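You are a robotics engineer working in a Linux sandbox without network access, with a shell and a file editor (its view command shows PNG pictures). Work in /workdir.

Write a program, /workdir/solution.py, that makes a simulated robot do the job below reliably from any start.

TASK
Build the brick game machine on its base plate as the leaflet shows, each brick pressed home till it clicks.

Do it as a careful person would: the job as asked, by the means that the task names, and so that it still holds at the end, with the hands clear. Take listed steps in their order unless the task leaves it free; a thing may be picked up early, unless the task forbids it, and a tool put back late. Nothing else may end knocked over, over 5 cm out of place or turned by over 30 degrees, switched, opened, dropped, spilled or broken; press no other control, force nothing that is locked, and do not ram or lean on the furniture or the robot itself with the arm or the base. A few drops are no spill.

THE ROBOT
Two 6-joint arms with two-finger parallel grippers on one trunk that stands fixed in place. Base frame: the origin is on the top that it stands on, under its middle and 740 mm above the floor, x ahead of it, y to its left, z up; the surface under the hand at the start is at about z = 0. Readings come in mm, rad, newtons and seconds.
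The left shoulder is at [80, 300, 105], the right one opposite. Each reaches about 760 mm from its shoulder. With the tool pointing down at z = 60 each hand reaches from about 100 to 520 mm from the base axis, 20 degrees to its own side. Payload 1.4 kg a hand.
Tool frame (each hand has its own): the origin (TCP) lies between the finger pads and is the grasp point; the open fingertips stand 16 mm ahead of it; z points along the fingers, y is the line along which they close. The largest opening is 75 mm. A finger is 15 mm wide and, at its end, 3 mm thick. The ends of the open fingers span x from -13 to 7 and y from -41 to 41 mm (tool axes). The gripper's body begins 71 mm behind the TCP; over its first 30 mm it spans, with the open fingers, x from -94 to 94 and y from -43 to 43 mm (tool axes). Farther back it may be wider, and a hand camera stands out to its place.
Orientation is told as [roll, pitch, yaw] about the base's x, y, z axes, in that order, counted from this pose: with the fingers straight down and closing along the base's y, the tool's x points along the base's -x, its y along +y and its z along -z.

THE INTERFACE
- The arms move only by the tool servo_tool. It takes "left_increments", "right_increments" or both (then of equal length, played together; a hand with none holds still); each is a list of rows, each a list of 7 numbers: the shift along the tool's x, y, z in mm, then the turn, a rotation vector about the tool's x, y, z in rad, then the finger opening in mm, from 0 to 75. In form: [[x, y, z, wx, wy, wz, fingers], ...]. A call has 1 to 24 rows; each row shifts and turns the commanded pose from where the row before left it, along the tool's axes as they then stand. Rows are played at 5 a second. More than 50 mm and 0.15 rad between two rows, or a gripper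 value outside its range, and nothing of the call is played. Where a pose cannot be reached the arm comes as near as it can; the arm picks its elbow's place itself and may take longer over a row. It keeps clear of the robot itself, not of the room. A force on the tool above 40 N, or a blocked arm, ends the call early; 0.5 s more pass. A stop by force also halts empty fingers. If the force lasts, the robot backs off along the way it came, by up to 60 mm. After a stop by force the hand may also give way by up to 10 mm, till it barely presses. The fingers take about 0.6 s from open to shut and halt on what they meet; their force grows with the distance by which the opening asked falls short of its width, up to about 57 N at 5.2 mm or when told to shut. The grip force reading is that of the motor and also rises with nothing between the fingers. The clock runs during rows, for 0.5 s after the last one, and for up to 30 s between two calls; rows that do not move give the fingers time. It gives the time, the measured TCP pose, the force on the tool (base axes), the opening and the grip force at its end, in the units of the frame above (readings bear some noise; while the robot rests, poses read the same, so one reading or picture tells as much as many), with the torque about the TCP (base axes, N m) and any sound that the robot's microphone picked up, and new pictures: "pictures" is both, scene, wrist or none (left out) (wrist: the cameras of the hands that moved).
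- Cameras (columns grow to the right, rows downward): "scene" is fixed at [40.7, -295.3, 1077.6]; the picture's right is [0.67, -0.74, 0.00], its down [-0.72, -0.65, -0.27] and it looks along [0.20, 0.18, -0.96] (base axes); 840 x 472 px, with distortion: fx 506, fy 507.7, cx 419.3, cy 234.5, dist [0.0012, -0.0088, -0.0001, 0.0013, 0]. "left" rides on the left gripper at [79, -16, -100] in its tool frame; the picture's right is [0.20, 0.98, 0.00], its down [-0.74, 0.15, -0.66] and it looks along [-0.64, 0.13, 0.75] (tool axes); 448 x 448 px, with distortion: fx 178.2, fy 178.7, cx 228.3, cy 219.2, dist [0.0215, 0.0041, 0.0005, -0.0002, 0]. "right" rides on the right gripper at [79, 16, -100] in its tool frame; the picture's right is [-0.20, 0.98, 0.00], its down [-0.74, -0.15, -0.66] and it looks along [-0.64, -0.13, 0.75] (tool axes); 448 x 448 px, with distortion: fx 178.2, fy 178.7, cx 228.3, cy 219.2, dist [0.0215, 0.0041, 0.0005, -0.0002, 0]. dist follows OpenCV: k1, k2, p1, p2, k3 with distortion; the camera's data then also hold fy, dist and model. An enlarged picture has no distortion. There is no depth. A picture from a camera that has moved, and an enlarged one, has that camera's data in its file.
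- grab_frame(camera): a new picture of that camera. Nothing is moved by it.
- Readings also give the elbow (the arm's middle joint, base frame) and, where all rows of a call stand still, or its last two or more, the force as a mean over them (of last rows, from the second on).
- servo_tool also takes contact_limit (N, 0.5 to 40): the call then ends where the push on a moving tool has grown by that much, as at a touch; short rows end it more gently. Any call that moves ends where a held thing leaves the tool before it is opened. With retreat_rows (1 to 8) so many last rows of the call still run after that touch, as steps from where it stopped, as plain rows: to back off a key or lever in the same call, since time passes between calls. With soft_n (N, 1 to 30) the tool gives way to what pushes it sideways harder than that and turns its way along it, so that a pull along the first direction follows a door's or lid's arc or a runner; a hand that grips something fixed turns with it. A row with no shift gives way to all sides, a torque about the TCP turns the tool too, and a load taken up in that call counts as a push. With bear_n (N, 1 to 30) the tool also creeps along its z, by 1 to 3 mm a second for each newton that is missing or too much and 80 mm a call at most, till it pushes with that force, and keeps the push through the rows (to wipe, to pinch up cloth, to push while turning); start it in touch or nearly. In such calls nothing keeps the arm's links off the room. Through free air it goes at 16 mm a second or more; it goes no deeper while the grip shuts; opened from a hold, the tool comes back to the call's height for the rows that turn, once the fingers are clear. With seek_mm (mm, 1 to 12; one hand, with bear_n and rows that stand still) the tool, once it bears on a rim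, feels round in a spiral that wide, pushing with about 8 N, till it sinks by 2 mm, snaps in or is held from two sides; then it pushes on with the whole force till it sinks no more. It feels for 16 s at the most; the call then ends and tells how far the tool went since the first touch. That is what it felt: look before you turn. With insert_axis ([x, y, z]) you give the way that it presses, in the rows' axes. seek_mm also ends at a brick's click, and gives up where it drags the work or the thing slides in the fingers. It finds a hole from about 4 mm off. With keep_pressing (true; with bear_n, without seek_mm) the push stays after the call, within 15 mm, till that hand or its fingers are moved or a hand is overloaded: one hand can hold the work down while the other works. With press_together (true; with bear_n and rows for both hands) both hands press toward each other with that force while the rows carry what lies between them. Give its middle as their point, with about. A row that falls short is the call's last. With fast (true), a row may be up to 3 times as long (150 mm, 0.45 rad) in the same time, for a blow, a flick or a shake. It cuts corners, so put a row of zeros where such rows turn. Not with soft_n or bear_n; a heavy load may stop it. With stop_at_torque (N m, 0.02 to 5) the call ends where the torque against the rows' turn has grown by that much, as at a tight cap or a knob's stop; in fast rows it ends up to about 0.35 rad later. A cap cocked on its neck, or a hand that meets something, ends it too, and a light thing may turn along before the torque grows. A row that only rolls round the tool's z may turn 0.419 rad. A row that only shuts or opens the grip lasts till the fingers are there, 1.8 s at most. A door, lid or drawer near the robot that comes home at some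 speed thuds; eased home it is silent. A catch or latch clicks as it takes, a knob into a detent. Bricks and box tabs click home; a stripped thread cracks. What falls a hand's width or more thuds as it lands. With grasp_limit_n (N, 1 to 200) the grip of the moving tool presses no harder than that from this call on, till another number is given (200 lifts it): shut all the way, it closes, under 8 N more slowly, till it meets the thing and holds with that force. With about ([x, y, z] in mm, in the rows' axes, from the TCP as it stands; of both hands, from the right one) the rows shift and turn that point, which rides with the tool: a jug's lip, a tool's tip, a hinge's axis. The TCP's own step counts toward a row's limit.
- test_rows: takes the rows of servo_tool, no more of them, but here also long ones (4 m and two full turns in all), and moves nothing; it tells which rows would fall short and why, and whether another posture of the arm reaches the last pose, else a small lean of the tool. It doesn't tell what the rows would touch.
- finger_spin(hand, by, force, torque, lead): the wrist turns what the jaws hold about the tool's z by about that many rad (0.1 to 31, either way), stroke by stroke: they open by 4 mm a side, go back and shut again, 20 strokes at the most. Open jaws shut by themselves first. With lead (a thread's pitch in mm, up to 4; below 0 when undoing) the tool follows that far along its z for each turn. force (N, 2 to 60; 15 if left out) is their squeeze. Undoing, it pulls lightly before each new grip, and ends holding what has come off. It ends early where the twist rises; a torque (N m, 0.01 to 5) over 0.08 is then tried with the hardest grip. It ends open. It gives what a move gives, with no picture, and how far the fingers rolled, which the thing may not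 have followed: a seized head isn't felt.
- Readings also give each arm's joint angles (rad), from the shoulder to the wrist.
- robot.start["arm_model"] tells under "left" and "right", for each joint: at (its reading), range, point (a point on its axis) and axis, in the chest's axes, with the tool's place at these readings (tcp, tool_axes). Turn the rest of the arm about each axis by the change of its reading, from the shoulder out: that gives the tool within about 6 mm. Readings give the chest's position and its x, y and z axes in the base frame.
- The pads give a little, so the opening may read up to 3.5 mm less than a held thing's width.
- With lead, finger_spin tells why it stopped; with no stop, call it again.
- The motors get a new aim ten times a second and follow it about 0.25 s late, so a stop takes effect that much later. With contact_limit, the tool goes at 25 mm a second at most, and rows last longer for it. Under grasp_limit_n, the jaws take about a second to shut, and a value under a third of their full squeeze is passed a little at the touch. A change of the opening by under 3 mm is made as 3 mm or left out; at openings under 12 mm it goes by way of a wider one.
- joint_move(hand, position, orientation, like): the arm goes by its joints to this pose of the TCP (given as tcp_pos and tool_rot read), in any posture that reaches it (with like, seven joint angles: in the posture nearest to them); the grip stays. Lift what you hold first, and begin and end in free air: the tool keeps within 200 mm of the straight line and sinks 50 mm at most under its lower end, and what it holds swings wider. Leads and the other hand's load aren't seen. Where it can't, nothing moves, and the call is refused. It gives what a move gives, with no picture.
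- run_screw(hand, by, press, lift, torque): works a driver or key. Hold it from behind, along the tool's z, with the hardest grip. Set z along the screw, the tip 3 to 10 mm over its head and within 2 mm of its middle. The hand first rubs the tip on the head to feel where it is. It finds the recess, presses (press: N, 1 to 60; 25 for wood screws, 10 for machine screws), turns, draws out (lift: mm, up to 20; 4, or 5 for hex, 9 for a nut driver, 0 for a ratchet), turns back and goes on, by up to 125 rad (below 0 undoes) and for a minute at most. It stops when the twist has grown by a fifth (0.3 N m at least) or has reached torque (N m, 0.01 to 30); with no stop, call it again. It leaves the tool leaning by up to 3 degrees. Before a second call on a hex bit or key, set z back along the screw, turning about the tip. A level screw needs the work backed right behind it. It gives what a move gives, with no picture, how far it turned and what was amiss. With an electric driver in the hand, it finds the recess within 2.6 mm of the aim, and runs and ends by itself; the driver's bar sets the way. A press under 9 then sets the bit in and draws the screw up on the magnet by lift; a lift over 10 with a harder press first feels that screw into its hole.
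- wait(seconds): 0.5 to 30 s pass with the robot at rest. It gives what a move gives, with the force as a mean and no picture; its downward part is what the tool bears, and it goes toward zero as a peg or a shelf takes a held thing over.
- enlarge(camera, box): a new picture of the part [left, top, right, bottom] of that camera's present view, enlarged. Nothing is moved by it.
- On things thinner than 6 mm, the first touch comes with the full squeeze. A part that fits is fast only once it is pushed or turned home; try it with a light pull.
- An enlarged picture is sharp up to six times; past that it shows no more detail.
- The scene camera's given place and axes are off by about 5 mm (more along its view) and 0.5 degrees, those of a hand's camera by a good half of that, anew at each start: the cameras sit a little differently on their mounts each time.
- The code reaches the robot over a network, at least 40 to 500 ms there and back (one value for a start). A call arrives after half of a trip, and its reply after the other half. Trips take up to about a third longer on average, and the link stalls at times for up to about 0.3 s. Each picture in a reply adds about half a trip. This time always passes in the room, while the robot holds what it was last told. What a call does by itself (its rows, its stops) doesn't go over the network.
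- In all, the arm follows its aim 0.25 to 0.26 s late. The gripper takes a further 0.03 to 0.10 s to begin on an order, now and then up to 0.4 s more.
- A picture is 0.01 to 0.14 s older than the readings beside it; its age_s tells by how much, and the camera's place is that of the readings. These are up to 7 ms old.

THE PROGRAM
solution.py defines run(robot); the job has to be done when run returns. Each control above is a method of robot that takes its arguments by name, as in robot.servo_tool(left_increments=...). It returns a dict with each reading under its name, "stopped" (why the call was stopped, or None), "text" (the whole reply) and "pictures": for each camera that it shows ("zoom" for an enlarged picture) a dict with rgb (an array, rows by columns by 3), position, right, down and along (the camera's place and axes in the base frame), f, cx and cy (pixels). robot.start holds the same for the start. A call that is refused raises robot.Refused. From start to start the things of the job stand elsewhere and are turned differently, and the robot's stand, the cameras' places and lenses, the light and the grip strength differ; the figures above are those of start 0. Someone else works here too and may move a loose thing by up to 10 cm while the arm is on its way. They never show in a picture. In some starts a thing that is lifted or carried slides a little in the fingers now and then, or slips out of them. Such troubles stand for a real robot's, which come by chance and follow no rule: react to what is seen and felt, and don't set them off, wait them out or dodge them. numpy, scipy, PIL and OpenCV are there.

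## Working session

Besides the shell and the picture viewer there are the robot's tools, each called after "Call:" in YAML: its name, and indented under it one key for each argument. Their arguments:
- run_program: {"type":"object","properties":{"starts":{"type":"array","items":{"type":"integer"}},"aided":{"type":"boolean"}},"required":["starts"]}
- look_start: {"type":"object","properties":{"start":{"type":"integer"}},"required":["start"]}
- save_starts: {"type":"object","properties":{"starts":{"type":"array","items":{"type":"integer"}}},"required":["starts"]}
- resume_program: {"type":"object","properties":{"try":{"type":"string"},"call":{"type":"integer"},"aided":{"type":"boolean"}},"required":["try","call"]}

Start 0 reads:
t: 0.0
left_tcp_pos: [398.7, 292.1, 116.4]
left_tool_rot: [-0.019, 0.002, 0.007]
left_contact_force: [-0.9, -0.4, -0.7]
left_torque: [-0.02, -0.01, -0.01]
left_gripper_width: 75.0
left_grasp_force: 0.1
left_joint angles: [0.012, 0.436, 0.0, 1.326, 1.382, 1.552, 0.019]
left_elbow: [192.0, 297.9, 343.9]
right_tcp_pos: [398.7, -292.1, 121.9]
right_tool_rot: [0.018, 0.01, -0.007]
right_contact_force: [0.5, 0.3, -0.1]
right_torque: [0.02, 0.0, 0.0]
right_gripper_width: 75.0
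right_grasp_force: 0.1
right_joint angles: [0.012, 0.445, 0.0, 1.293, 1.412, 1.552, 0.019]
right_elbow: [194.1, -298.0, 342.9]
chest position: [0.1, -0.1, 104.8]
chest axes: [[1.0, 0.0, 0.0], [0.0, 1.0, 0.0], [0.0, 0.0, 1.0]]
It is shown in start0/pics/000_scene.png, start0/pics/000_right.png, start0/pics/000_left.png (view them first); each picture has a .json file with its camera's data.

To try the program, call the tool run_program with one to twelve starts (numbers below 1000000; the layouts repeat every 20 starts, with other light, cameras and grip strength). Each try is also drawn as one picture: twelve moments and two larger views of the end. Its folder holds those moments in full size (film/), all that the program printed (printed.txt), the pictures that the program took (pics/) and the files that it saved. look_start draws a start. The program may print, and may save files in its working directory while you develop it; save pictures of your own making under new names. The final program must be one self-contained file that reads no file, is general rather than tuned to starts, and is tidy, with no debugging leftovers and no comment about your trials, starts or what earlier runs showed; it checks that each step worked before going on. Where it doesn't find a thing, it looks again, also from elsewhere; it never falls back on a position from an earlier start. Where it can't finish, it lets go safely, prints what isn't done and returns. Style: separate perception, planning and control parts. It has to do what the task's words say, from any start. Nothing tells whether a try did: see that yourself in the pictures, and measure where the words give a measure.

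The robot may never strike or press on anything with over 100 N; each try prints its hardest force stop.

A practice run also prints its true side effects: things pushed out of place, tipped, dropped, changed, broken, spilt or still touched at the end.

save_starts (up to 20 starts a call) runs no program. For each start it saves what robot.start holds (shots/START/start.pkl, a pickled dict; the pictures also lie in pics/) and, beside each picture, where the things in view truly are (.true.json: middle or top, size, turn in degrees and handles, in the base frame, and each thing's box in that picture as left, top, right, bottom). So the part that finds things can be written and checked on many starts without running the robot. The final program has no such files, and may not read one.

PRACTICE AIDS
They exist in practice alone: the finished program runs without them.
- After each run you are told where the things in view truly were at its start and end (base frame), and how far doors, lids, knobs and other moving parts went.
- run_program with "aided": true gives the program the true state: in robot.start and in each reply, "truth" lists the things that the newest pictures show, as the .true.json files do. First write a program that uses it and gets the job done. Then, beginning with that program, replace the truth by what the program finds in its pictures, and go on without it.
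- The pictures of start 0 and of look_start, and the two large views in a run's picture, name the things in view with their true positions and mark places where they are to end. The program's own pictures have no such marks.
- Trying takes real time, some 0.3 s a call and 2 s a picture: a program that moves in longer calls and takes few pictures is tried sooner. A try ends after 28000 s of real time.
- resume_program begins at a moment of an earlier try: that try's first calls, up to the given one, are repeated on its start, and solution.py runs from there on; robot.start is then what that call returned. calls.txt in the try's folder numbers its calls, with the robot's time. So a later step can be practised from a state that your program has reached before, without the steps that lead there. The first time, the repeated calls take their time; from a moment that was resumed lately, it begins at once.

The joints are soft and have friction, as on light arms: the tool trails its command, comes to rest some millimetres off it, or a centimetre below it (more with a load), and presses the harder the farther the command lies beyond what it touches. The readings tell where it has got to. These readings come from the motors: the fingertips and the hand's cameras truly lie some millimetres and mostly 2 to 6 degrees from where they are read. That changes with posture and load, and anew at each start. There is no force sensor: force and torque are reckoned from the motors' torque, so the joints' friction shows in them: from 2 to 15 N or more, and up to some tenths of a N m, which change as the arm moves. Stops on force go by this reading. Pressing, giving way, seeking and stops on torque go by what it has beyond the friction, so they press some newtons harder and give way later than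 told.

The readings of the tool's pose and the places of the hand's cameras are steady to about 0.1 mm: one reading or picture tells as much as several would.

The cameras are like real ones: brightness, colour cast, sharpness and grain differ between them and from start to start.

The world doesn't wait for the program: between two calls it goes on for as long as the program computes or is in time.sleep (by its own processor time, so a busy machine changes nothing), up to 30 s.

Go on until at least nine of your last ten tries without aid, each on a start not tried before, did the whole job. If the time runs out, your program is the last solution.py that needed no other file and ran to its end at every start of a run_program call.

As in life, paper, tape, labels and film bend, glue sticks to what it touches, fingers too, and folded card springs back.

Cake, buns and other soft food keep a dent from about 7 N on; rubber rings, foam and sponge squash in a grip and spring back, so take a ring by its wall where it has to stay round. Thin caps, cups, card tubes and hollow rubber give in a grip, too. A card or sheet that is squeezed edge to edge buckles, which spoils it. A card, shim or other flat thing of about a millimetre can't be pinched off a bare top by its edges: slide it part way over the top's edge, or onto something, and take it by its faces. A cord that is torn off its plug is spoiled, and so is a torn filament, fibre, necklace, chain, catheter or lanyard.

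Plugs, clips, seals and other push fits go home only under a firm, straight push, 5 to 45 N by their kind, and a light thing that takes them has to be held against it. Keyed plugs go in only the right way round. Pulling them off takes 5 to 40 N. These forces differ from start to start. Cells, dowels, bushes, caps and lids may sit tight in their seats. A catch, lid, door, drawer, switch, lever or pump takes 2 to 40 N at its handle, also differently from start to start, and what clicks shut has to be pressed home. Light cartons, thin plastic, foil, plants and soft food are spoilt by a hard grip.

```bash
cd /workdir; ls -laR . | head -50; for f in start0/pics/*.json; do echo $f; cat $f; echo; done; nproc; free -g; python3 -c "import cv2, numpy, scipy; print(cv2.__version__, numpy.__version__, scipy.__version__)"
```

```text
.:
total 16
drwxr-xr-x  4 agent agent 4096 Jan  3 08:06 .
drwxr-xr-x 22 root  root  4096 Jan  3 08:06 ..
drwxr-xr-x  2 agent agent 4096 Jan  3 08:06 pics
drwxr-xr-x  3 agent agent 4096 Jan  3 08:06 start0

./pics:
total 8
drwxr-xr-x 2 agent agent 4096 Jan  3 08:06 .
drwxr-xr-x 4 agent agent 4096 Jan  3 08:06 ..

./start0:
total 12
drwxr-xr-x 3 agent agent 4096 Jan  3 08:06 .
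drwxr-xr-x 4 agent agent 4096 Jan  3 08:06 ..
drwxr-xr-x 2 agent agent 4096 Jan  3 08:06 pics

./start0/pics:
total 1068
drwxr-xr-x 2 agent agent   4096 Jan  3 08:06 .
drwxr-xr-x 3 agent agent   4096 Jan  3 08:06 ..
-rw-r--r-- 1 agent agent    273 Jan  1  1970 000_left.json
-rw-r--r-- 1 agent agent 227733 Jan  1  1970 000_left.png
-rw-r--r-- 1 agent agent    274 Jan  1  1970 000_right.json
-rw-r--r-- 1 agent agent 292739 Jan  1  1970 000_right.png
-rw-r--r-- 1 agent agent    275 Jan  1  1970 000_scene.json
-rw-r--r-- 1 agent agent 545752 Jan  1  1970 000_scene.png
start0/pics/000_left.json
{"position": [321.7, 277.0, 216.6], "right": [-0.2117, 0.9771, -0.0193], "down": [0.7378, 0.1727, 0.6526], "along": [0.6409, 0.124, -0.7575], "f": 178.2, "cx": 228.3, "cy": 219.2, "fy": 178.7, "dist": [0.0215, 0.0041, 0.0005, -0.0002, 0], "model": "radial", "age_s": 0.118}
start0/pics/000_right.json
{"position": [320.5, -277.1, 223.3], "right": [0.2081, 0.978, 0.0151], "down": [0.7433, -0.1682, 0.6475], "along": [0.6358, -0.1236, -0.7619], "f": 178.2, "cx": 228.3, "cy": 219.2, "fy": 178.7, "dist": [0.0215, 0.0041, 0.0005, -0.0002, 0], "model": "radial", "age_s": 0.111}
start0/pics/000_scene.json
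{"position": [40.7, -295.3, 1077.6], "right": [0.6699, -0.7425, 0.0], "down": [-0.7152, -0.6453, -0.2685], "along": [0.1994, 0.1799, -0.9633], "f": 506.0, "cx": 419.3, "cy": 234.5, "fy": 507.7, "dist": [0.0012, -0.0088, -0.0001, 0.0013, 0], "model": "radial", "age_s": 0.093}
2
               total        used        free      shared  buff/cache   available
Mem:               3           0           3           0           0           3
Swap:              0           0           0
4.12.0 2.3.5 1.16.1
```

View /workdir/start0/pics/000_scene.png

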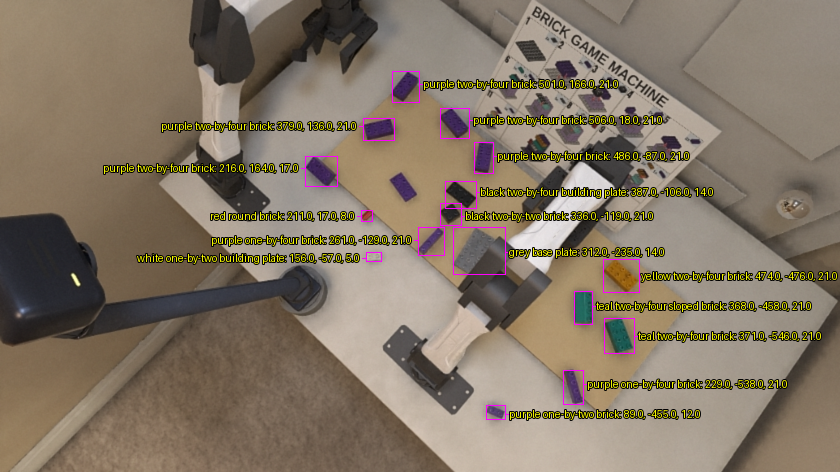

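View /workdir/start0/pics/000_right.png

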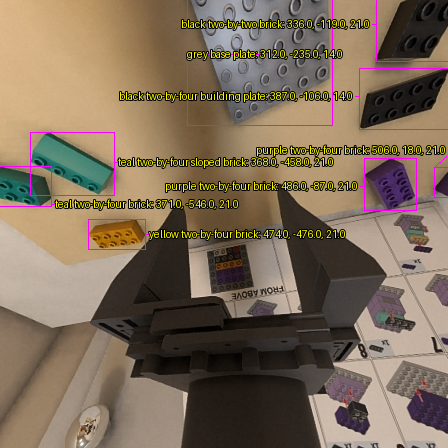

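View /workdir/start0/pics/000_left.png

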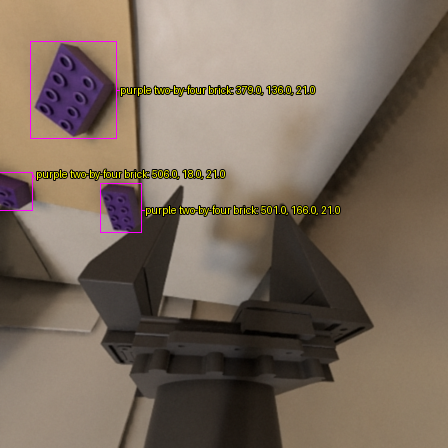

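Call:
save_starts:
  starts: [0,1,2,3,4,5,6,7,8,9,10,11,12,13,14,15,16,17,18,19]

```text
shots/0: start.pkl, pics/000_scene.true.json, pics/000_right.true.json, pics/000_left.true.json
shots/1: start.pkl, pics/000_scene.true.json, pics/000_right.true.json, pics/000_left.true.json
shots/2: start.pkl, pics/000_scene.true.json, pics/000_right.true.json, pics/000_left.true.json
shots/3: start.pkl, pics/000_scene.true.json, pics/000_right.true.json, pics/000_left.true.json
shots/4: start.pkl, pics/000_scene.true.json, pics/000_right.true.json, pics/000_left.true.json
shots/5: start.pkl, pics/000_scene.true.json, pics/000_right.true.json, pics/000_left.true.json
shots/6: start.pkl, pics/000_scene.true.json, pics/000_right.true.json, pics/000_left.true.json
shots/7: start.pkl, pics/000_scene.true.json, pics/000_right.true.json, pics/000_left.true.json
shots/8: start.pkl, pics/000_scene.true.json, pics/000_right.true.json, pics/000_left.true.json
shots/9: start.pkl, pics/000_scene.true.json, pics/000_right.true.json, pics/000_left.true.json
shots/10: start.pkl, pics/000_scene.true.json, pics/000_right.true.json, pics/000_left.true.json
shots/11: start.pkl, pics/000_scene.true.json, pics/000_right.true.json, pics/000_left.true.json
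shots/12: start.pkl, pics/000_scene.true.json, pics/000_right.true.json, pics/000_left.true.json
shots/13: start.pkl, pics/000_scene.true.json, pics/000_right.true.json, pics/000_left.true.json
shots/14: start.pkl, pics/000_scene.true.json, pics/000_right.true.json, pics/000_left.true.json
shots/15: start.pkl, pics/000_scene.true.json, pics/000_right.true.json, pics/000_left.true.json
shots/16: start.pkl, pics/000_scene.true.json, pics/000_right.true.json, pics/000_left.true.json
shots/17: start.pkl, pics/000_scene.true.json, pics/000_right.true.json, pics/000_left.true.json
shots/18: start.pkl, pics/000_scene.true.json, pics/000_right.true.json, pics/000_left.true.json
shots/19: start.pkl, pics/000_scene.true.json, pics/000_right.true.json, pics/000_left.true.json
```

Call:
look_start:
  start: 1

```text
t: 0.0
left_tcp_pos: [399.4, 292.0, 112.0]
left_tool_rot: [-0.021, 0.0, 0.004]
left_contact_force: [1.2, -0.2, -0.9]
left_torque: [-0.01, -0.01, 0.01]
left_gripper_width: 75.0
left_grasp_force: 0.1
left_joint angles: [0.012, 0.435, 0.0, 1.347, 1.36, 1.55, 0.016]
left_elbow: [191.1, 297.9, 345.1]
right_tcp_pos: [399.2, -293.4, 122.5]
right_tool_rot: [0.019, 0.009, 0.023]
right_contact_force: [0.4, -0.7, -0.8]
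right_torque: [-0.03, -0.03, 0.03]
right_gripper_width: 75.0
right_grasp_force: 0.0
right_joint angles: [0.012, 0.447, 0.0, 1.29, 1.415, 1.552, -0.012]
right_elbow: [194.0, -297.8, 343.1]
chest position: [0.0, 0.1, 105.0]
chest axes: [[1.0, 0.0, 0.0], [0.0, 1.0, 0.0], [0.0, 0.0, 1.0]]
pictures: runs/002_start1/pics/000_scene.png, runs/002_start1/pics/000_right.png, runs/002_start1/pics/000_left.png
```

```bash
cd /workdir; ls shots/0/pics; cat shots/0/pics/000_scene.true.json; echo; python3 -c "
import pickle
d=pickle.load(open('shots/0/start.pkl','rb'))
for k,v in d.items():
    if k=='pictures':
        for c,p in v.items(): print(c,{a:(b if a!='rgb' else b.shape) for a,b in p.items()})
    else: print(k,':',v)
"
```

```text
000_left.json
000_left.png
000_left.true.json
000_right.json
000_right.png
000_right.true.json
000_scene.json
000_scene.png
000_scene.true.json
{"time_s": 0.0, "things": [{"name": "grey base plate", "centre": [312.0, -235.0, 14.0], "size": [96.0, 96.0, 11.0], "yaw": -80.0, "tilt": 0, "foot_top_z": [9.0, 20.0], "box": [453, 227, 505, 274]}, {"name": "purple two-by-four brick", "centre": [379.0, 136.0, 21.0], "size": [64.0, 32.0, 23.0], "yaw": 146.0, "tilt": 0, "foot_top_z": [9.0, 32.0], "box": [363, 118, 394, 140]}, {"name": "purple two-by-four brick", "centre": [501.0, 166.0, 21.0], "size": [64.0, 32.0, 23.0], "yaw": -173.0, "tilt": 0, "foot_top_z": [9.0, 32.0], "box": [392, 71, 419, 102]}, {"name": "black two-by-two brick", "centre": [336.0, -119.0, 21.0], "size": [32.0, 32.0, 23.0], "yaw": 75.0, "tilt": 0, "foot_top_z": [9.0, 32.0], "box": [440, 203, 461, 225]}, {"name": "purple two-by-four brick", "centre": [506.0, 18.0, 21.0], "size": [64.0, 32.0, 23.0], "yaw": 79.0, "tilt": 0, "foot_top_z": [9.0, 32.0], "box": [440, 108, 469, 138]}, {"name":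 "purple one-by-two brick", "centre": [89.0, -455.0, 12.0], "size": [32.0, 16.0, 23.0], "yaw": 110.0, "tilt": 0, "foot_top_z": [0.0, 23.0], "box": [486, 405, 505, 419]}, {"name": "purple two-by-four brick", "centre": [486.0, -87.0, 21.0], "size": [64.0, 32.0, 23.0], "yaw": -148.0, "tilt": 0, "foot_top_z": [9.0, 32.0], "box": [474, 142, 493, 173]}, {"name": "purple two-by-four brick", "centre": [216.0, 164.0, 17.0], "size": [64.0, 32.0, 23.0], "yaw": -91.0, "tilt": 25, "foot_top_z": [0.0, 34.0], "box": [305, 156, 337, 186]}, {"name": "purple one-by-four brick", "centre": [229.0, -538.0, 21.0], "size": [64.0, 16.0, 23.0], "yaw": 55.0, "tilt": 0, "foot_top_z": [9.0, 32.0], "box": [563, 370, 583, 404]}, {"name": "teal two-by-four sloped brick", "centre": [368.0, -458.0, 21.0], "size": [32.0, 64.0, 23.0], "yaw": 128.0, "tilt": 0, "foot_top_z": [9.0, 32.0], "box": [574, 291, 592, 324]}, {"name": "black two-by-four building plate", "centre": [387.0, -106.0, 14.0], "size": [64.0, 32.0, 11.0], "yaw": -88.0, "tilt": 0, "foot_top_z": [9.0, 20.0], "box": [445, 181, 476, 208]}, {"name": "red round brick", "centre": [211.0, 17.0, 8.0], "size": [16.0, 16.0, 23.0], "yaw": 88.0, "tilt": 90, "foot_top_z": [-3.0, 18.0], "box": [361, 210, 372, 221]}, {"name": "white one-by-two building plate", "centre": [156.0, -57.0, 5.0], "size": [32.0, 16.0, 11.0], "yaw": -43.0, "tilt": 0, "foot_top_z": [0.0, 11.0], "box": [366, 252, 381, 261]}, {"name": "teal two-by-four brick", "centre": [371.0, -546.0, 21.0], "size": [64.0, 32.0, 23.0], "yaw": -122.0, "tilt": 0, "foot_top_z": [9.0, 32.0], "box": [604, 318, 634, 353]}, {"name": "purple one-by-four brick", "centre": [261.0, -129.0, 21.0], "size": [64.0, 16.0, 23.0], "yaw": 0.0, "tilt": 0, "foot_top_z": [9.0, 32.0], "box": [418, 227, 444, 255]}, {"name":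 "yellow two-by-four brick", "centre": [474.0, -476.0, 21.0], "size": [64.0, 32.0, 23.0], "yaw": 86.0, "tilt": 0, "foot_top_z": [9.0, 32.0], "box": [603, 259, 639, 292]}]}
stopped : None
text : t: 0.0
left_tcp_pos: [398.7, 292.1, 116.4]
left_tool_rot: [-0.019, 0.002, 0.007]
left_contact_force: [-0.9, -0.4, -0.7]
left_torque: [-0.02, -0.01, -0.01]
left_gripper_width: 75.0
left_grasp_force: 0.1
left_joint angles: [0.012, 0.436, 0.0, 1.326, 1.382, 1.552, 0.019]
left_elbow: [192.0, 297.9, 343.9]
right_tcp_pos: [398.7, -292.1, 121.9]
right_tool_rot: [0.018, 0.01, -0.007]
right_contact_force: [0.5, 0.3, -0.1]
right_torque: [0.02, 0.0, 0.0]
right_gripper_width: 75.0
right_grasp_force: 0.1
right_joint angles: [0.012, 0.445, 0.0, 1.293, 1.412, 1.552, 0.019]
right_elbow: [194.1, -298.0, 342.9]
chest position: [0.1, -0.1, 104.8]
chest axes: [[1.0, 0.0, 0.0], [0.0, 1.0, 0.0], [0.0, 0.0, 1.0]]
t : 0.0
left_tcp_pos : [398.7, 292.1, 116.4]
left_tool_rot : [-0.019, 0.002, 0.007]
left_contact_force : [-0.9, -0.4, -0.7]
left_torque : [-0.02, -0.01, -0.01]
left_gripper_width : 75.0
left_grasp_force : 0.1
left_joint angles : [0.012, 0.436, 0.0, 1.326, 1.382, 1.552, 0.019]
left_elbow : [192.0, 297.9, 343.9]
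right_tcp_pos : [398.7, -292.1, 121.9]
right_tool_rot : [0.018, 0.01, -0.007]
right_contact_force : [0.5, 0.3, -0.1]
right_torque : [0.02, 0.0, 0.0]
right_gripper_width : 75.0
right_grasp_force : 0.1
right_joint angles : [0.012, 0.445, 0.0, 1.293, 1.412, 1.552, 0.019]
right_elbow : [194.1, -298.0, 342.9]
chest position : [0.1, -0.1, 104.8]
chest axes : [[1.0, 0.0, 0.0], [0.0, 1.0, 0.0], [0.0, 0.0, 1.0]]
scene {'position': array([  40.7, -295.3, 1077.6]), 'right': array([ 0.6699, -0.7425,  0.    ]), 'down': array([-0.7152, -0.6453, -0.2685]), 'along': array([ 0.1994,  0.1799, -0.9633]), 'f': 506.0, 'cx': 419.3, 'cy': 234.5, 'fy': 507.7, 'dist': array([ 0.0012, -0.0088, -0.0001,  0.0013,  0.    ]), 'model': 'radial', 'age_s': 0.093, 'rgb': (472, 840, 3)}
right {'position': array([ 320.5, -277.1,  223.3]), 'right': array([0.2081, 0.978 , 0.0151]), 'down': array([ 0.7433, -0.1682,  0.6475]), 'along': array([ 0.6358, -0.1236, -0.7619]), 'f': 178.2, 'cx': 228.3, 'cy': 219.2, 'fy': 178.7, 'dist': array([ 0.0215,  0.0041,  0.0005, -0.0002,  0.    ]), 'model': 'radial', 'age_s': 0.111, 'rgb': (448, 448, 3)}
left {'position': array([321.7, 277. , 216.6]), 'right': array([-0.2117,  0.9771, -0.0193]), 'down': array([0.7378, 0.1727, 0.6526]), 'along': array([ 0.6409,  0.124 , -0.7575]), 'f': 178.2, 'cx': 228.3, 'cy': 219.2, 'fy': 178.7, 'dist': array([ 0.0215,  0.0041,  0.0005, -0.0002,  0.    ]), 'model': 'radial', 'age_s': 0.118, 'rgb': (448, 448, 3)}
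arm_model : {'left': {'at': [0.01222, 0.43633, 0.0, 1.32593, 1.3816, 1.5523, 0.0199], 'range': [[-2.58309, 3.01942], [-1.53589, 2.05949], [0.0, 0.0], [0.03491, 3.05433], [-1.53589, 1.53589], [0.03491, 3.10669], [-2.05949, 2.05949]], 'point': [[60.0, 300.0, -40.9], [80.0, 299.7, 0.0], [80.0, 299.7, 0.0], [191.6, 298.4, 239.3], [443.5, 295.3, 251.6], [482.8, 294.9, 177.5], [443.2, 294.7, 142.3]], 'axis': [[0.0, 0.0, -1.0], [0.0122, 0.9999, 0.0], [0.0, 0.0, 0.0], [0.0122, 0.9999, 0.0], [0.0122, 0.9999, 0.0], [0.9999, -0.0122, -0.0022], [0.0025, 0.0184, 0.9998]], 'slides': [False, False, False, False, False, False, False], 'tcp': [398.9, 291.9, 11.4], 'tool_axes': [[-1.0, -0.0078, 0.0026], [-0.0078, 0.9998, -0.0184], [-0.0025, -0.0184, -0.9998]]}, 'right': {'at': [0.01222, 0.44506, 0.0, 1.29329, 1.41284, 1.5523, 0.01885], 'range': [[-2.58309, 3.01942], [-1.53589, 2.05949], [0.0, 0.0], [0.03491, 3.05433], [-1.53589, 1.53589], [0.03491, 3.10669], [-2.05949, 2.05949]], 'point': [[60.0, -300.0, -40.9], [80.0, -299.7, 0.0], [80.0, -299.7, 0.0], [193.6, -298.3, 238.3], [445.2, -295.3, 256.6], [484.0, -294.8, 182.2], [444.1, -294.7, 147.3]], 'axis': [[0.0, 0.0, 1.0], [-0.0122, 0.9999, 0.0], [0.0, 0.0, 0.0], [-0.0122, 0.9999, 0.0], [-0.0122, 0.9999, 0.0], [-0.9999, -0.0122, 0.0097], [-0.0099, 0.0183, -0.9998]], 'slides': [False, False, False, False, False, False, False], 'tcp': [398.8, -292.0, 16.8], 'tool_axes': [[-0.9999, 0.0066, 0.01], [0.0068, 0.9998, 0.0183], [-0.0099, 0.0183, -0.9998]]}}
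```

View /workdir/runs/002_start1/pics/000_scene.png

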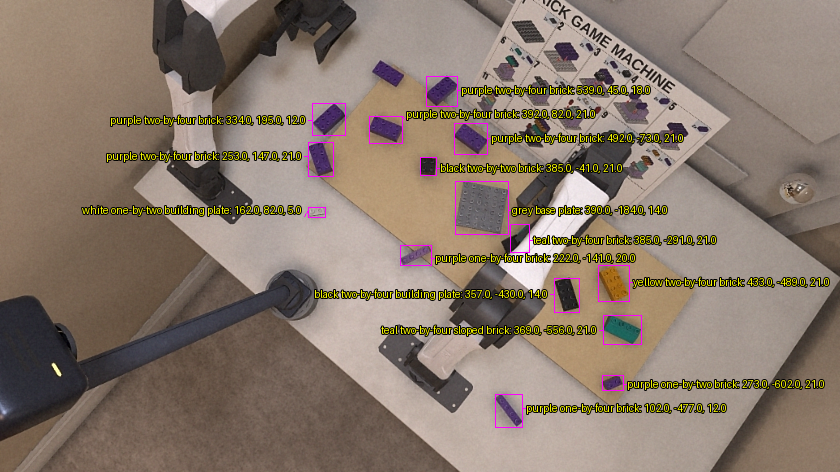

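```bash
cd /workdir; python3 -c "
import json
for s in range(20):
    T={}
    for c in ['scene','left','right']:
        for t in json.load(open(f'shots/{s}/pics/000_{c}.true.json'))['things']:
            T[(t['name'],tuple(t['centre']))]=t
    print('---',s,len(T))
    for k in sorted(T):
        t=T[k]; print('  ',t['name'][:32].ljust(32),[int(x) for x in t['centre']],int(t['yaw']),t['tilt'] or '',[int(x) for x in t['foot_top_z']], {a:b for a,b in t.items() if a not in ('name','centre','size','yaw','tilt','foot_top_z','box')} or '')
"
```

```text
--- 0 16
   black two-by-four building plate [387, -106, 14] -88  [9, 20] 
   black two-by-two brick           [336, -119, 21] 75  [9, 32] 
   grey base plate                  [312, -235, 14] -80  [9, 20] 
   purple one-by-four brick         [229, -538, 21] 55  [9, 32] 
   purple one-by-four brick         [261, -129, 21] 0  [9, 32] 
   purple one-by-two brick          [89, -455, 12] 110  [0, 23] 
   purple two-by-four brick         [216, 164, 17] -91 25 [0, 34] 
   purple two-by-four brick         [379, 136, 21] 146  [9, 32] 
   purple two-by-four brick         [486, -87, 21] -148  [9, 32] 
   purple two-by-four brick         [501, 166, 21] -173  [9, 32] 
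   purple two-by-four brick         [506, 18, 21] 79  [9, 32] 
   red round brick                  [211, 17, 8] 88 90 [-3, 18] 
   teal two-by-four brick           [371, -546, 21] -122  [9, 32] 
   teal two-by-four sloped brick    [368, -458, 21] 128  [9, 32] 
   white one-by-two building plate  [156, -57, 5] -43  [0, 11] 
   yellow two-by-four brick         [474, -476, 21] 86  [9, 32] 
--- 1 16
   black two-by-four building plate [357, -430, 14] 54  [9, 20] 
   black two-by-two brick           [385, -41, 21] -55  [9, 32] 
   grey base plate                  [390, -184, 14] 28  [9, 20] 
   purple one-by-four brick         [102, -477, 12] -103  [0, 23] 
   purple one-by-four brick         [222, -141, 20] 154 15 [0, 39] 
   purple one-by-two brick          [273, -602, 21] -28  [9, 32] 
   purple one-by-two brick          [299, -346, 21] 157  [9, 32] 
   purple two-by-four brick         [253, 147, 21] 60  [9, 32] 
   purple two-by-four brick         [334, 195, 12] 175  [0, 23] 
   purple two-by-four brick         [392, 82, 21] -73  [9, 32] 
   purple two-by-four brick         [492, -73, 21] -88  [9, 32] 
   purple two-by-four brick         [539, 45, 18] -5 12 [0, 36] 
   teal two-by-four brick           [385, -291, 21] 172  [9, 32] 
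   teal two-by-four sloped brick    [369, -556, 21] -166  [9, 32] 
   white one-by-two building plate  [162, 82, 5] -43  [0, 11] 
   yellow two-by-four brick         [433, -489, 21] 63  [9, 32] 
--- 2 16
   black two-by-four building plate [396, -223, 14] -54  [9, 20] 
   black two-by-two brick           [330, -11, 21] 81  [9, 32] 
   grey base plate                  [340, -116, 14] -88  [9, 20] 
   purple one-by-four brick         [262, 21, 21] -29  [9, 32] 
   purple one-by-two brick          [173, -194, 12] 88  [0, 23] 
   purple one-by-two brick          [303, -430, 21] -151  [9, 32] 
   purple two-by-four brick         [264, 306, 12] -3  [0, 23] 
   purple two-by-four brick         [334, 63, 21] -70  [9, 32] 
   purple two-by-four brick         [438, 128, 21] 87  [9, 32] 
   purple two-by-four brick         [443, 301, 18] 143 11 [0, 36] 
   purple two-by-four brick         [457, -51, 21] -81  [9, 32] 
   red round brick                  [100, 133, 12] -161  [0, 23] 
   teal two-by-four brick           [340, -363, 21] 89  [9, 32] 
   teal two-by-four sloped brick    [457, -388, 21] 108  [9, 32] 
   white one-by-two building plate  [270, -219, 14] 167  [9, 20] 
   yellow two-by-four brick         [317, -500, 21] 134  [9, 32] 
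--- 3 16
   black two-by-four building plate [399, -180, 14] 173  [9, 20] 
   black two-by-two brick           [289, 382, 21] 41  [9, 32] 
   grey base plate                  [350, -5, 14] -88  [9, 20] 
   purple one-by-four brick         [188, 148, 12] -109  [0, 23] 
   purple one-by-four brick         [252, -371, 21] -110  [9, 32] 
   purple one-by-two brick          [191, 2, 12] -19  [0, 23] 
   purple one-by-two brick          [263, -259, 21] -163  [9, 32] 
   purple two-by-four brick         [227, 385, 17] 90 17 [0, 34] 
   purple two-by-four brick         [339, 236, 21] 172  [9, 32] 
   purple two-by-four brick         [408, 120, 21] -87  [9, 32] 
   purple two-by-four brick         [462, 34, 21] -89  [9, 32] 
   purple two-by-four brick         [536, 321, 21] -127  [9, 32] 
   red round brick                  [268, 81, 21] 113  [9, 32] 
   teal two-by-four brick           [396, -124, 21] 173  [9, 32] 
   teal two-by-four sloped brick    [478, -283, 21] 144  [9, 32] 
   white one-by-two building plate  [228, 269, 11] 159 21 [0, 22] 
--- 4 16
   black two-by-four building plate [383, -462, 14] 125  [9, 20] 
   black two-by-two brick           [340, 131, 21] 77  [9, 32] 
   grey base plate                  [381, -220, 14] -79  [9, 20] 
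   purple one-by-four brick         [151, -543, 12] 91  [0, 23] 
   purple one-by-two brick          [94, -429, 12] 9  [0, 23] 
   purple one-by-two brick          [135, -310, 12] 59  [0, 23] 
   purple two-by-four brick         [344, 196, 17] -180 23 [0, 34] 
   purple two-by-four brick         [363, -84, 21] 48  [9, 32] 
   purple two-by-four brick         [457, 201, 18] 73 11 [0, 36] 
   purple two-by-four brick         [489, -247, 21] -84  [9, 32] 
   purple two-by-four brick         [508, 108, 21] -21  [9, 32] 
   red round brick                  [113, -54, 12] 41  [0, 23] 
   teal two-by-four brick           [359, -343, 21] 89  [9, 32] 
   teal two-by-four sloped brick    [418, -545, 21] -175  [9, 32] 
   white one-by-two building plate  [154, -9, 5] -173  [0, 11] 
   yellow two-by-four brick         [347, -557, 21] -9  [9, 32] 
--- 5 16
   black two-by-four building plate [336, -65, 14] -88  [9, 20] 
   black two-by-two brick           [490, 382, 16] 90 19 [0, 32] 
   grey base plate                  [318, 129, 14] -75  [9, 20] 
   purple one-by-four brick         [187, 130, 21] -105  [9, 32] 
   purple one-by-four brick         [241, -182, 21] -68  [9, 32] 
   purple one-by-two brick          [90, -126, 12] -175  [0, 23] 
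   purple one-by-two brick          [98, -48, 12] -1  [0, 23] 
   purple two-by-four brick         [239, 484, 21] 179  [9, 32] 
   purple two-by-four brick         [335, 378, 21] 37  [9, 32] 
   purple two-by-four brick         [338, 477, 21] -67  [9, 32] 
   purple two-by-four brick         [346, 247, 21] -149  [9, 32] 
   purple two-by-four brick         [454, 214, 21] -125  [9, 32] 
   red round brick                  [140, 156, 12] -12  [0, 23] 
   teal two-by-four brick           [312, -177, 21] -119  [9, 32] 
   teal two-by-four sloped brick    [343, -267, 21] -124  [9, 32] 
   yellow two-by-four brick         [401, -161, 21] 159  [9, 32] 
--- 6 16
   black two-by-four building plate [345, -301, 14] -169  [9, 20] 
   black two-by-two brick           [292, -36, 21] -127  [9, 32] 
   grey base plate                  [271, -157, 14] -178  [9, 20] 
   purple one-by-four brick         [81, 146, 12] -159  [0, 23] 
   purple one-by-two brick          [137, -86, 12] -26  [0, 23] 
   purple two-by-four brick         [272, 98, 21] 92  [9, 32] 
   purple two-by-four brick         [341, 217, 21] -137  [9, 32] 
   purple two-by-four brick         [392, 293, 17] 1 22 [0, 33] 
   purple two-by-four brick         [403, -129, 21] 18  [9, 32] 
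   purple two-by-four brick         [481, 171, 19] -112 17 [0, 38] 
   purple two-by-four building plat [375, 122, 14] -90  [9, 20] 
   red round brick                  [161, -235, 8] -92 90 [-2, 18] 
   teal two-by-four brick           [271, -271, 21] 93  [9, 32] 
   teal two-by-four sloped brick    [286, -373, 21] 27  [9, 32] 
   white one-by-two building plate  [196, 225, 14] 168  [9, 20] 
   yellow two-by-four brick         [370, -373, 21] 47  [9, 32] 
--- 7 16
   black two-by-four building plate [378, -66, 14] -89  [9, 20] 
   black two-by-two brick           [375, 184, 21] 111  [9, 32] 
   grey base plate                  [383, 57, 14] -72  [9, 20] 
   purple one-by-four brick         [111, -152, 12] -98  [0, 23] 
   purple one-by-four brick         [233, 160, 21] 166  [9, 32] 
   purple one-by-two brick          [132, 6, 12] -158  [0, 23] 
   purple one-by-two brick          [258, -248, 21] 93  [9, 32] 
   purple two-by-four brick         [336, 501, 16] 178 19 [0, 32] 
   purple two-by-four brick         [351, 297, 21] -132  [9, 32] 
   purple two-by-four brick         [446, 385, 21] 73  [9, 32] 
   purple two-by-four brick         [474, 280, 21] 66  [9, 32] 
   purple two-by-four brick         [482, 464, 21] 151  [9, 32] 
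   red round brick                  [227, 112, 21] 77  [9, 32] 
   teal two-by-four brick           [314, -65, 21] 92  [9, 32] 
   teal two-by-four sloped brick    [445, -173, 21] -172  [9, 32] 
   white one-by-two building plate  [245, 34, 14] -85  [9, 20] 
--- 8 16
   black two-by-four building plate [380, -431, 14] 173  [9, 20] 
   black two-by-two brick           [324, 108, 21] 136  [9, 32] 
   grey base plate                  [319, -134, 14] -124  [9, 20] 
   purple one-by-four brick         [216, 213, 19] 41 15 [0, 38] 
   purple one-by-two brick          [177, -350, 12] -33  [0, 23] 
   purple one-by-two brick          [250, -280, 21] -78  [9, 32] 
   purple two-by-four brick         [213, 286, 16] 83 18 [0, 32] 
   purple two-by-four brick         [321, 280, 21] 137  [9, 32] 
   purple two-by-four brick         [388, 52, 21] -176  [9, 32] 
   purple two-by-four brick         [443, -38, 21] -151  [9, 32] 
   purple two-by-four brick         [472, 128, 21] 3  [9, 32] 
   red round brick                  [211, -101, 12] -55  [0, 23] 
   teal two-by-four brick           [321, -266, 21] 93  [9, 32] 
   teal two-by-four sloped brick    [314, -345, 21] 173  [9, 32] 
   white one-by-two building plate  [187, -256, 5] -3  [0, 11] 
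   yellow two-by-four brick         [471, -402, 21] -114  [9, 32] 
--- 9 16
   black two-by-four building plate [406, -166, 14] 74  [9, 20] 
   black two-by-two brick           [367, 101, 21] -92  [9, 32] 
   grey base plate                  [362, -28, 14] 39  [9, 20] 
   purple one-by-four brick         [179, 106, 12] -170  [0, 23] 
   purple one-by-four brick         [207, -430, 17] 130 12 [0, 34] 
   purple one-by-two brick          [191, -85, 12] -126  [0, 23] 
   purple one-by-two brick          [243, -346, 21] -141  [9, 32] 
   purple two-by-four brick         [326, 210, 21] 168  [9, 32] 
   purple two-by-four brick         [371, 323, 21] 16  [9, 32] 
   purple two-by-four brick         [473, 171, 21] 75  [9, 32] 
   purple two-by-four brick         [513, -108, 21] -97  [9, 32] 
   purple two-by-four brick         [523, 305, 21] 62  [9, 32] 
   red round brick                  [135, 144, 12] -172  [0, 23] 
   teal two-by-four brick           [318, -173, 21] 155  [9, 32] 
   teal two-by-four sloped brick    [410, -349, 21] -46  [9, 32] 
   white one-by-two building plate  [138, -135, 5] -75  [0, 11] 
--- 10 16
   black two-by-four building plate [443, -359, 14] -84  [9, 20] 
   black two-by-two brick           [269, 275, 21] -37  [9, 32] 
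   grey base plate                  [349, -151, 14] -106  [9, 20] 
   purple one-by-four brick         [145, 44, 12] 134  [0, 23] 
   purple one-by-four brick         [211, -354, 18] -162 12 [0, 36] 
   purple one-by-two brick          [215, -193, 18] 144 23 [0, 35] 
   purple two-by-four brick         [314, 91, 21] 52  [9, 32] 
   purple two-by-four brick         [407, 293, 19] 96 13 [0, 38] 
   purple two-by-four brick         [446, -5, 21] -127  [9, 32] 
   purple two-by-four brick         [503, 275, 21] -19  [9, 32] 
   purple two-by-four brick         [539, 191, 18] -43 11 [0, 36] 
   red round brick                  [197, 86, 12] 88  [0, 23] 
   teal two-by-four brick           [365, -52, 21] -165  [9, 32] 
   teal two-by-four sloped brick    [312, -401, 21] -177  [9, 32] 
   white one-by-two building plate  [102, 147, 5] -172  [0, 11] 
   yellow two-by-four brick         [375, -398, 21] 96  [9, 32] 
--- 11 16
   black two-by-four building plate [335, -201, 14] 65  [9, 20] 
   black two-by-two brick           [399, 34, 21] -59  [9, 32] 
   grey base plate                  [330, -62, 14] 86  [9, 20] 
   purple one-by-four brick         [96, -459, 12] 2  [0, 23] 
   purple one-by-four brick         [230, 214, 21] 118  [9, 32] 
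   purple one-by-two brick          [199, -23, 8] -92 90 [0, 16] 
   purple one-by-two brick          [288, -460, 21] 150  [9, 32] 
   purple two-by-four brick         [371, 275, 21] 90  [9, 32] 
   purple two-by-four brick         [427, 190, 21] -37  [9, 32] 
   purple two-by-four brick         [445, 290, 20] -124 14 [0, 40] 
   purple two-by-four brick         [481, 71, 21] -3  [9, 32] 
   purple two-by-four brick         [520, 167, 21] 84  [9, 32] 
   red round brick                  [187, -228, 12] -60  [0, 23] 
   teal two-by-four brick           [488, -348, 21] 131  [9, 32] 
   teal two-by-four sloped brick    [313, -387, 21] -174  [9, 32] 
   white one-by-two building plate  [218, 132, 12] 170 24 [0, 23] 
--- 12 16
   black two-by-four building plate [472, -405, 14] -63  [9, 20] 
   black two-by-two brick           [385, -165, 21] -162  [9, 32] 
   grey base plate                  [336, -84, 14] 91  [9, 20] 
   purple one-by-four brick         [124, 78, 12] 135  [0, 23] 
   purple one-by-four brick         [146, -349, 12] -105  [0, 23] 
   purple one-by-two brick          [232, -82, 21] 88  [9, 32] 
   purple one-by-two brick          [243, -485, 21] -126  [9, 32] 
   purple two-by-four brick         [322, 104, 21] 92  [9, 32] 
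   purple two-by-four brick         [371, 117, 21] 85  [9, 32] 
   purple two-by-four brick         [383, 24, 21] -68  [9, 32] 
   purple two-by-four brick         [458, -121, 21] -173  [9, 32] 
   purple two-by-four brick         [459, 239, 21] -48  [9, 32] 
   red round brick                  [144, 189, 12] 52  [0, 23] 
   teal two-by-four brick           [321, -266, 21] 93  [9, 32] 
   teal two-by-four sloped brick    [396, -444, 21] 95  [9, 32] 
   white one-by-two building plate  [237, -131, 14] -157  [9, 20] 
--- 13 16
   black two-by-four building plate [432, -225, 14] 180  [9, 20] 
   black two-by-two brick           [325, 324, 21] -135  [9, 32] 
   grey base plate                  [399, 40, 14] -32  [9, 20] 
   purple one-by-four brick         [235, -338, 21] 79  [9, 32] 
   purple one-by-four brick         [279, 153, 21] -22  [9, 32] 
   purple one-by-two brick          [205, -91, 8] 59 90 [0, 16] 
   purple one-by-two brick          [215, -273, 17] -33 22 [0, 35] 
   purple two-by-four brick         [247, 432, 21] -155  [9, 32] 
   purple two-by-four brick         [330, 429, 21] -58  [9, 32] 
   purple two-by-four brick         [394, 280, 21] 76  [9, 32] 
   purple two-by-four brick         [485, 227, 21] -4  [9, 32] 
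   purple two-by-four brick         [489, 410, 21] -135  [9, 32] 
   red round brick                  [309, 197, 21] 166  [9, 32] 
   teal two-by-four brick           [321, -116, 21] 93  [9, 32] 
   teal two-by-four sloped brick    [320, -214, 21] 0  [9, 32] 
   white one-by-two building plate  [200, 160, 5] 30  [0, 11] 
--- 14 16
   black two-by-four building plate [479, -465, 14] 163  [9, 20] 
   black two-by-two brick           [395, 35, 21] -146  [9, 32] 
   grey base plate                  [382, -222, 14] -18  [9, 20] 
   purple one-by-four brick         [99, -515, 12] -52  [0, 23] 
   purple one-by-four brick         [205, -24, 8] 84 90 [0, 16] 
   purple one-by-two brick          [192, -554, 12] 143  [0, 23] 
   purple one-by-two brick          [218, -268, 8] 104 90 [0, 16] 
   purple two-by-four brick         [320, 88, 21] 54  [9, 32] 
   purple two-by-four brick         [326, -7, 21] 93  [9, 32] 
   purple two-by-four brick         [382, -112, 21] 82  [9, 32] 
   purple two-by-four brick         [473, 82, 21] 143  [9, 32] 
   purple two-by-four brick         [484, -18, 21] 118  [9, 32] 
   red round brick                  [258, -155, 21] -152  [9, 32] 
   teal two-by-four brick           [395, -313, 21] 3  [9, 32] 
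   teal two-by-four sloped brick    [447, -551, 21] 9  [9, 32] 
   white one-by-two building plate  [150, -291, 5] 11  [0, 11] 
--- 15 16
   black two-by-four building plate [360, -176, 14] -143  [9, 20] 
   black two-by-two brick           [372, 125, 21] 55  [9, 32] 
   grey base plate                  [349, 38, 14] 94  [9, 20] 
   purple one-by-four brick         [217, 193, 19] 22 14 [0, 38] 
   purple one-by-four brick         [228, -357, 21] -99  [9, 32] 
   purple one-by-two brick          [156, 140, 12] -151  [0, 23] 
   purple one-by-two brick          [288, -392, 21] 28  [9, 32] 
   purple two-by-four brick         [383, 282, 21] 41  [9, 32] 
   purple two-by-four brick         [385, 379, 21] -17  [9, 32] 
   purple two-by-four brick         [398, 186, 21] -167  [9, 32] 
   purple two-by-four brick         [460, -23, 21] -61  [9, 32] 
   purple two-by-four brick         [529, 269, 20] -13 15 [0, 40] 
   red round brick                  [141, 232, 12] -72  [0, 23] 
   teal two-by-four brick           [370, -258, 21] -80  [9, 32] 
   teal two-by-four sloped brick    [317, -291, 21] -5  [9, 32] 
   white one-by-two building plate  [187, 0, 5] -112  [0, 11] 
--- 16 16
   black two-by-four building plate [286, -331, 14] 91  [9, 20] 
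   black two-by-two brick           [274, -167, 21] -117  [9, 32] 
   grey base plate                  [265, -69, 14] -111  [9, 20] 
   purple one-by-four brick         [131, 103, 12] 3  [0, 23] 
   purple one-by-four brick         [154, -437, 8] 78 90 [0, 16] 
   purple one-by-two brick          [161, -268, 17] 149 18 [0, 33] 
   purple one-by-two brick          [211, -308, 21] -97  [9, 32] 
   purple two-by-four brick         [272, 154, 21] 92  [9, 32] 
   purple two-by-four brick         [277, 342, 19] 125 13 [0, 39] 
   purple two-by-four brick         [398, 352, 17] 9 22 [0, 34] 
   purple two-by-four brick         [409, 101, 21] 129  [9, 32] 
   purple two-by-four brick         [465, 215, 21] -3  [9, 32] 
   red round brick                  [147, 53, 8] 88 90 [-2, 18] 
   teal two-by-four brick           [371, -404, 21] -123  [9, 32] 
   teal two-by-four sloped brick    [434, -305, 21] 84  [9, 32] 
   white one-by-two building plate  [165, -5, 11] 132 21 [0, 22] 
--- 17 16
   black two-by-four building plate [336, -373, 14] 73  [9, 20] 
   black two-by-two brick           [314, -114, 21] -57  [9, 32] 
   grey base plate                  [371, -239, 14] 160  [9, 20] 
   purple one-by-four brick         [119, -494, 12] 75  [0, 23] 
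   purple one-by-four brick         [209, 34, 18] 138 12 [0, 35] 
   purple one-by-two brick          [277, -394, 21] -106  [9, 32] 
   purple one-by-two brick          [309, -589, 21] 92  [9, 32] 
   purple two-by-four brick         [260, 212, 17] -45 9 [0, 33] 
   purple two-by-four brick         [338, 85, 21] -150  [9, 32] 
   purple two-by-four brick         [451, 192, 19] -65 13 [0, 39] 
   purple two-by-four brick         [498, -55, 21] 77  [9, 32] 
   purple two-by-four brick         [516, 83, 21] 101  [9, 32] 
   red round brick                  [209, 122, 8] 90 90 [-3, 18] 
   teal two-by-four brick           [404, -59, 21] -3  [9, 32] 
   teal two-by-four sloped brick    [459, -472, 21] 173  [9, 32] 
   white one-by-two building plate  [191, -91, 5] 87  [0, 11] 
--- 18 16
   beige project board              [325, -29, 5] -90  [0, 9] 
   black two-by-four building plate [435, -291, 14] -22  [9, 20] 
   black two-by-two brick           [348, 171, 21] 120  [9, 32] 
   grey base plate                  [272, -10, 14] 105  [9, 20] 
   purple one-by-four brick         [184, -303, 21] 110  [9, 32] 
   purple one-by-four brick         [189, 137, 21] 83  [9, 32] 
   purple one-by-two brick          [61, -126, 12] -17  [0, 23] 
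   purple one-by-two brick          [250, -364, 21] -106  [9, 32] 
   purple two-by-four brick         [268, 194, 21] 41  [9, 32] 
   purple two-by-four brick         [313, 376, 20] -69 14 [0, 40] 
   purple two-by-four brick         [341, 287, 21] 113  [9, 32] 
   purple two-by-four brick         [423, 291, 21] -172  [9, 32] 
   purple two-by-four brick         [431, 169, 21] -170  [9, 32] 
   teal two-by-four brick           [277, -189, 21] -50  [9, 32] 
   teal two-by-four sloped brick    [312, -354, 21] 139  [9, 32] 
   yellow two-by-four brick         [356, -200, 21] -38  [9, 32] 
--- 19 16
   black two-by-four building plate [466, -260, 14] 15  [9, 20] 
   black two-by-two brick           [313, 110, 21] 118  [9, 32] 
   grey base plate                  [366, 6, 14] 68  [9, 20] 
   purple one-by-four brick         [209, -234, 12] -86  [0, 23] 
   purple one-by-four brick         [239, 129, 21] -125  [9, 32] 
   purple one-by-two brick          [240, 25, 21] 174  [9, 32] 
   purple one-by-two brick          [302, -390, 21] -2  [9, 32] 
   purple two-by-four brick         [238, 382, 21] 162 1 [9, 33] 
   purple two-by-four brick         [322, 204, 21] 92  [9, 32] 
   purple two-by-four brick         [426, 350, 21] -15  [9, 32] 
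   purple two-by-four brick         [500, 312, 21] -110  [9, 32] 
   purple two-by-four brick         [508, 31, 21] 114  [9, 32] 
   red round brick                  [114, 186, 12] 128  [0, 23] 
   teal two-by-four brick           [363, -165, 21] -78  [9, 32] 
   teal two-by-four sloped brick    [319, -286, 21] -26  [9, 32] 
   white one-by-two building plate  [170, -126, 5] -71  [0, 11] 
```

```bash
cd /workdir; mkdir -p tmp; python3 -c "
import cv2,numpy as np
for k in range(4):
    ims=[cv2.imread(f'shots/{s}/pics/000_scene.png') for s in range(k*6,min(20,k*6+6))]
    while len(ims)<6: ims.append(ims[0]*0)
    cv2.imwrite(f'tmp/m{k}.jpg',np.vstack([np.hstack(ims[i:i+2]) for i in (0,2,4)]))
"
```

```text
(no output)
```

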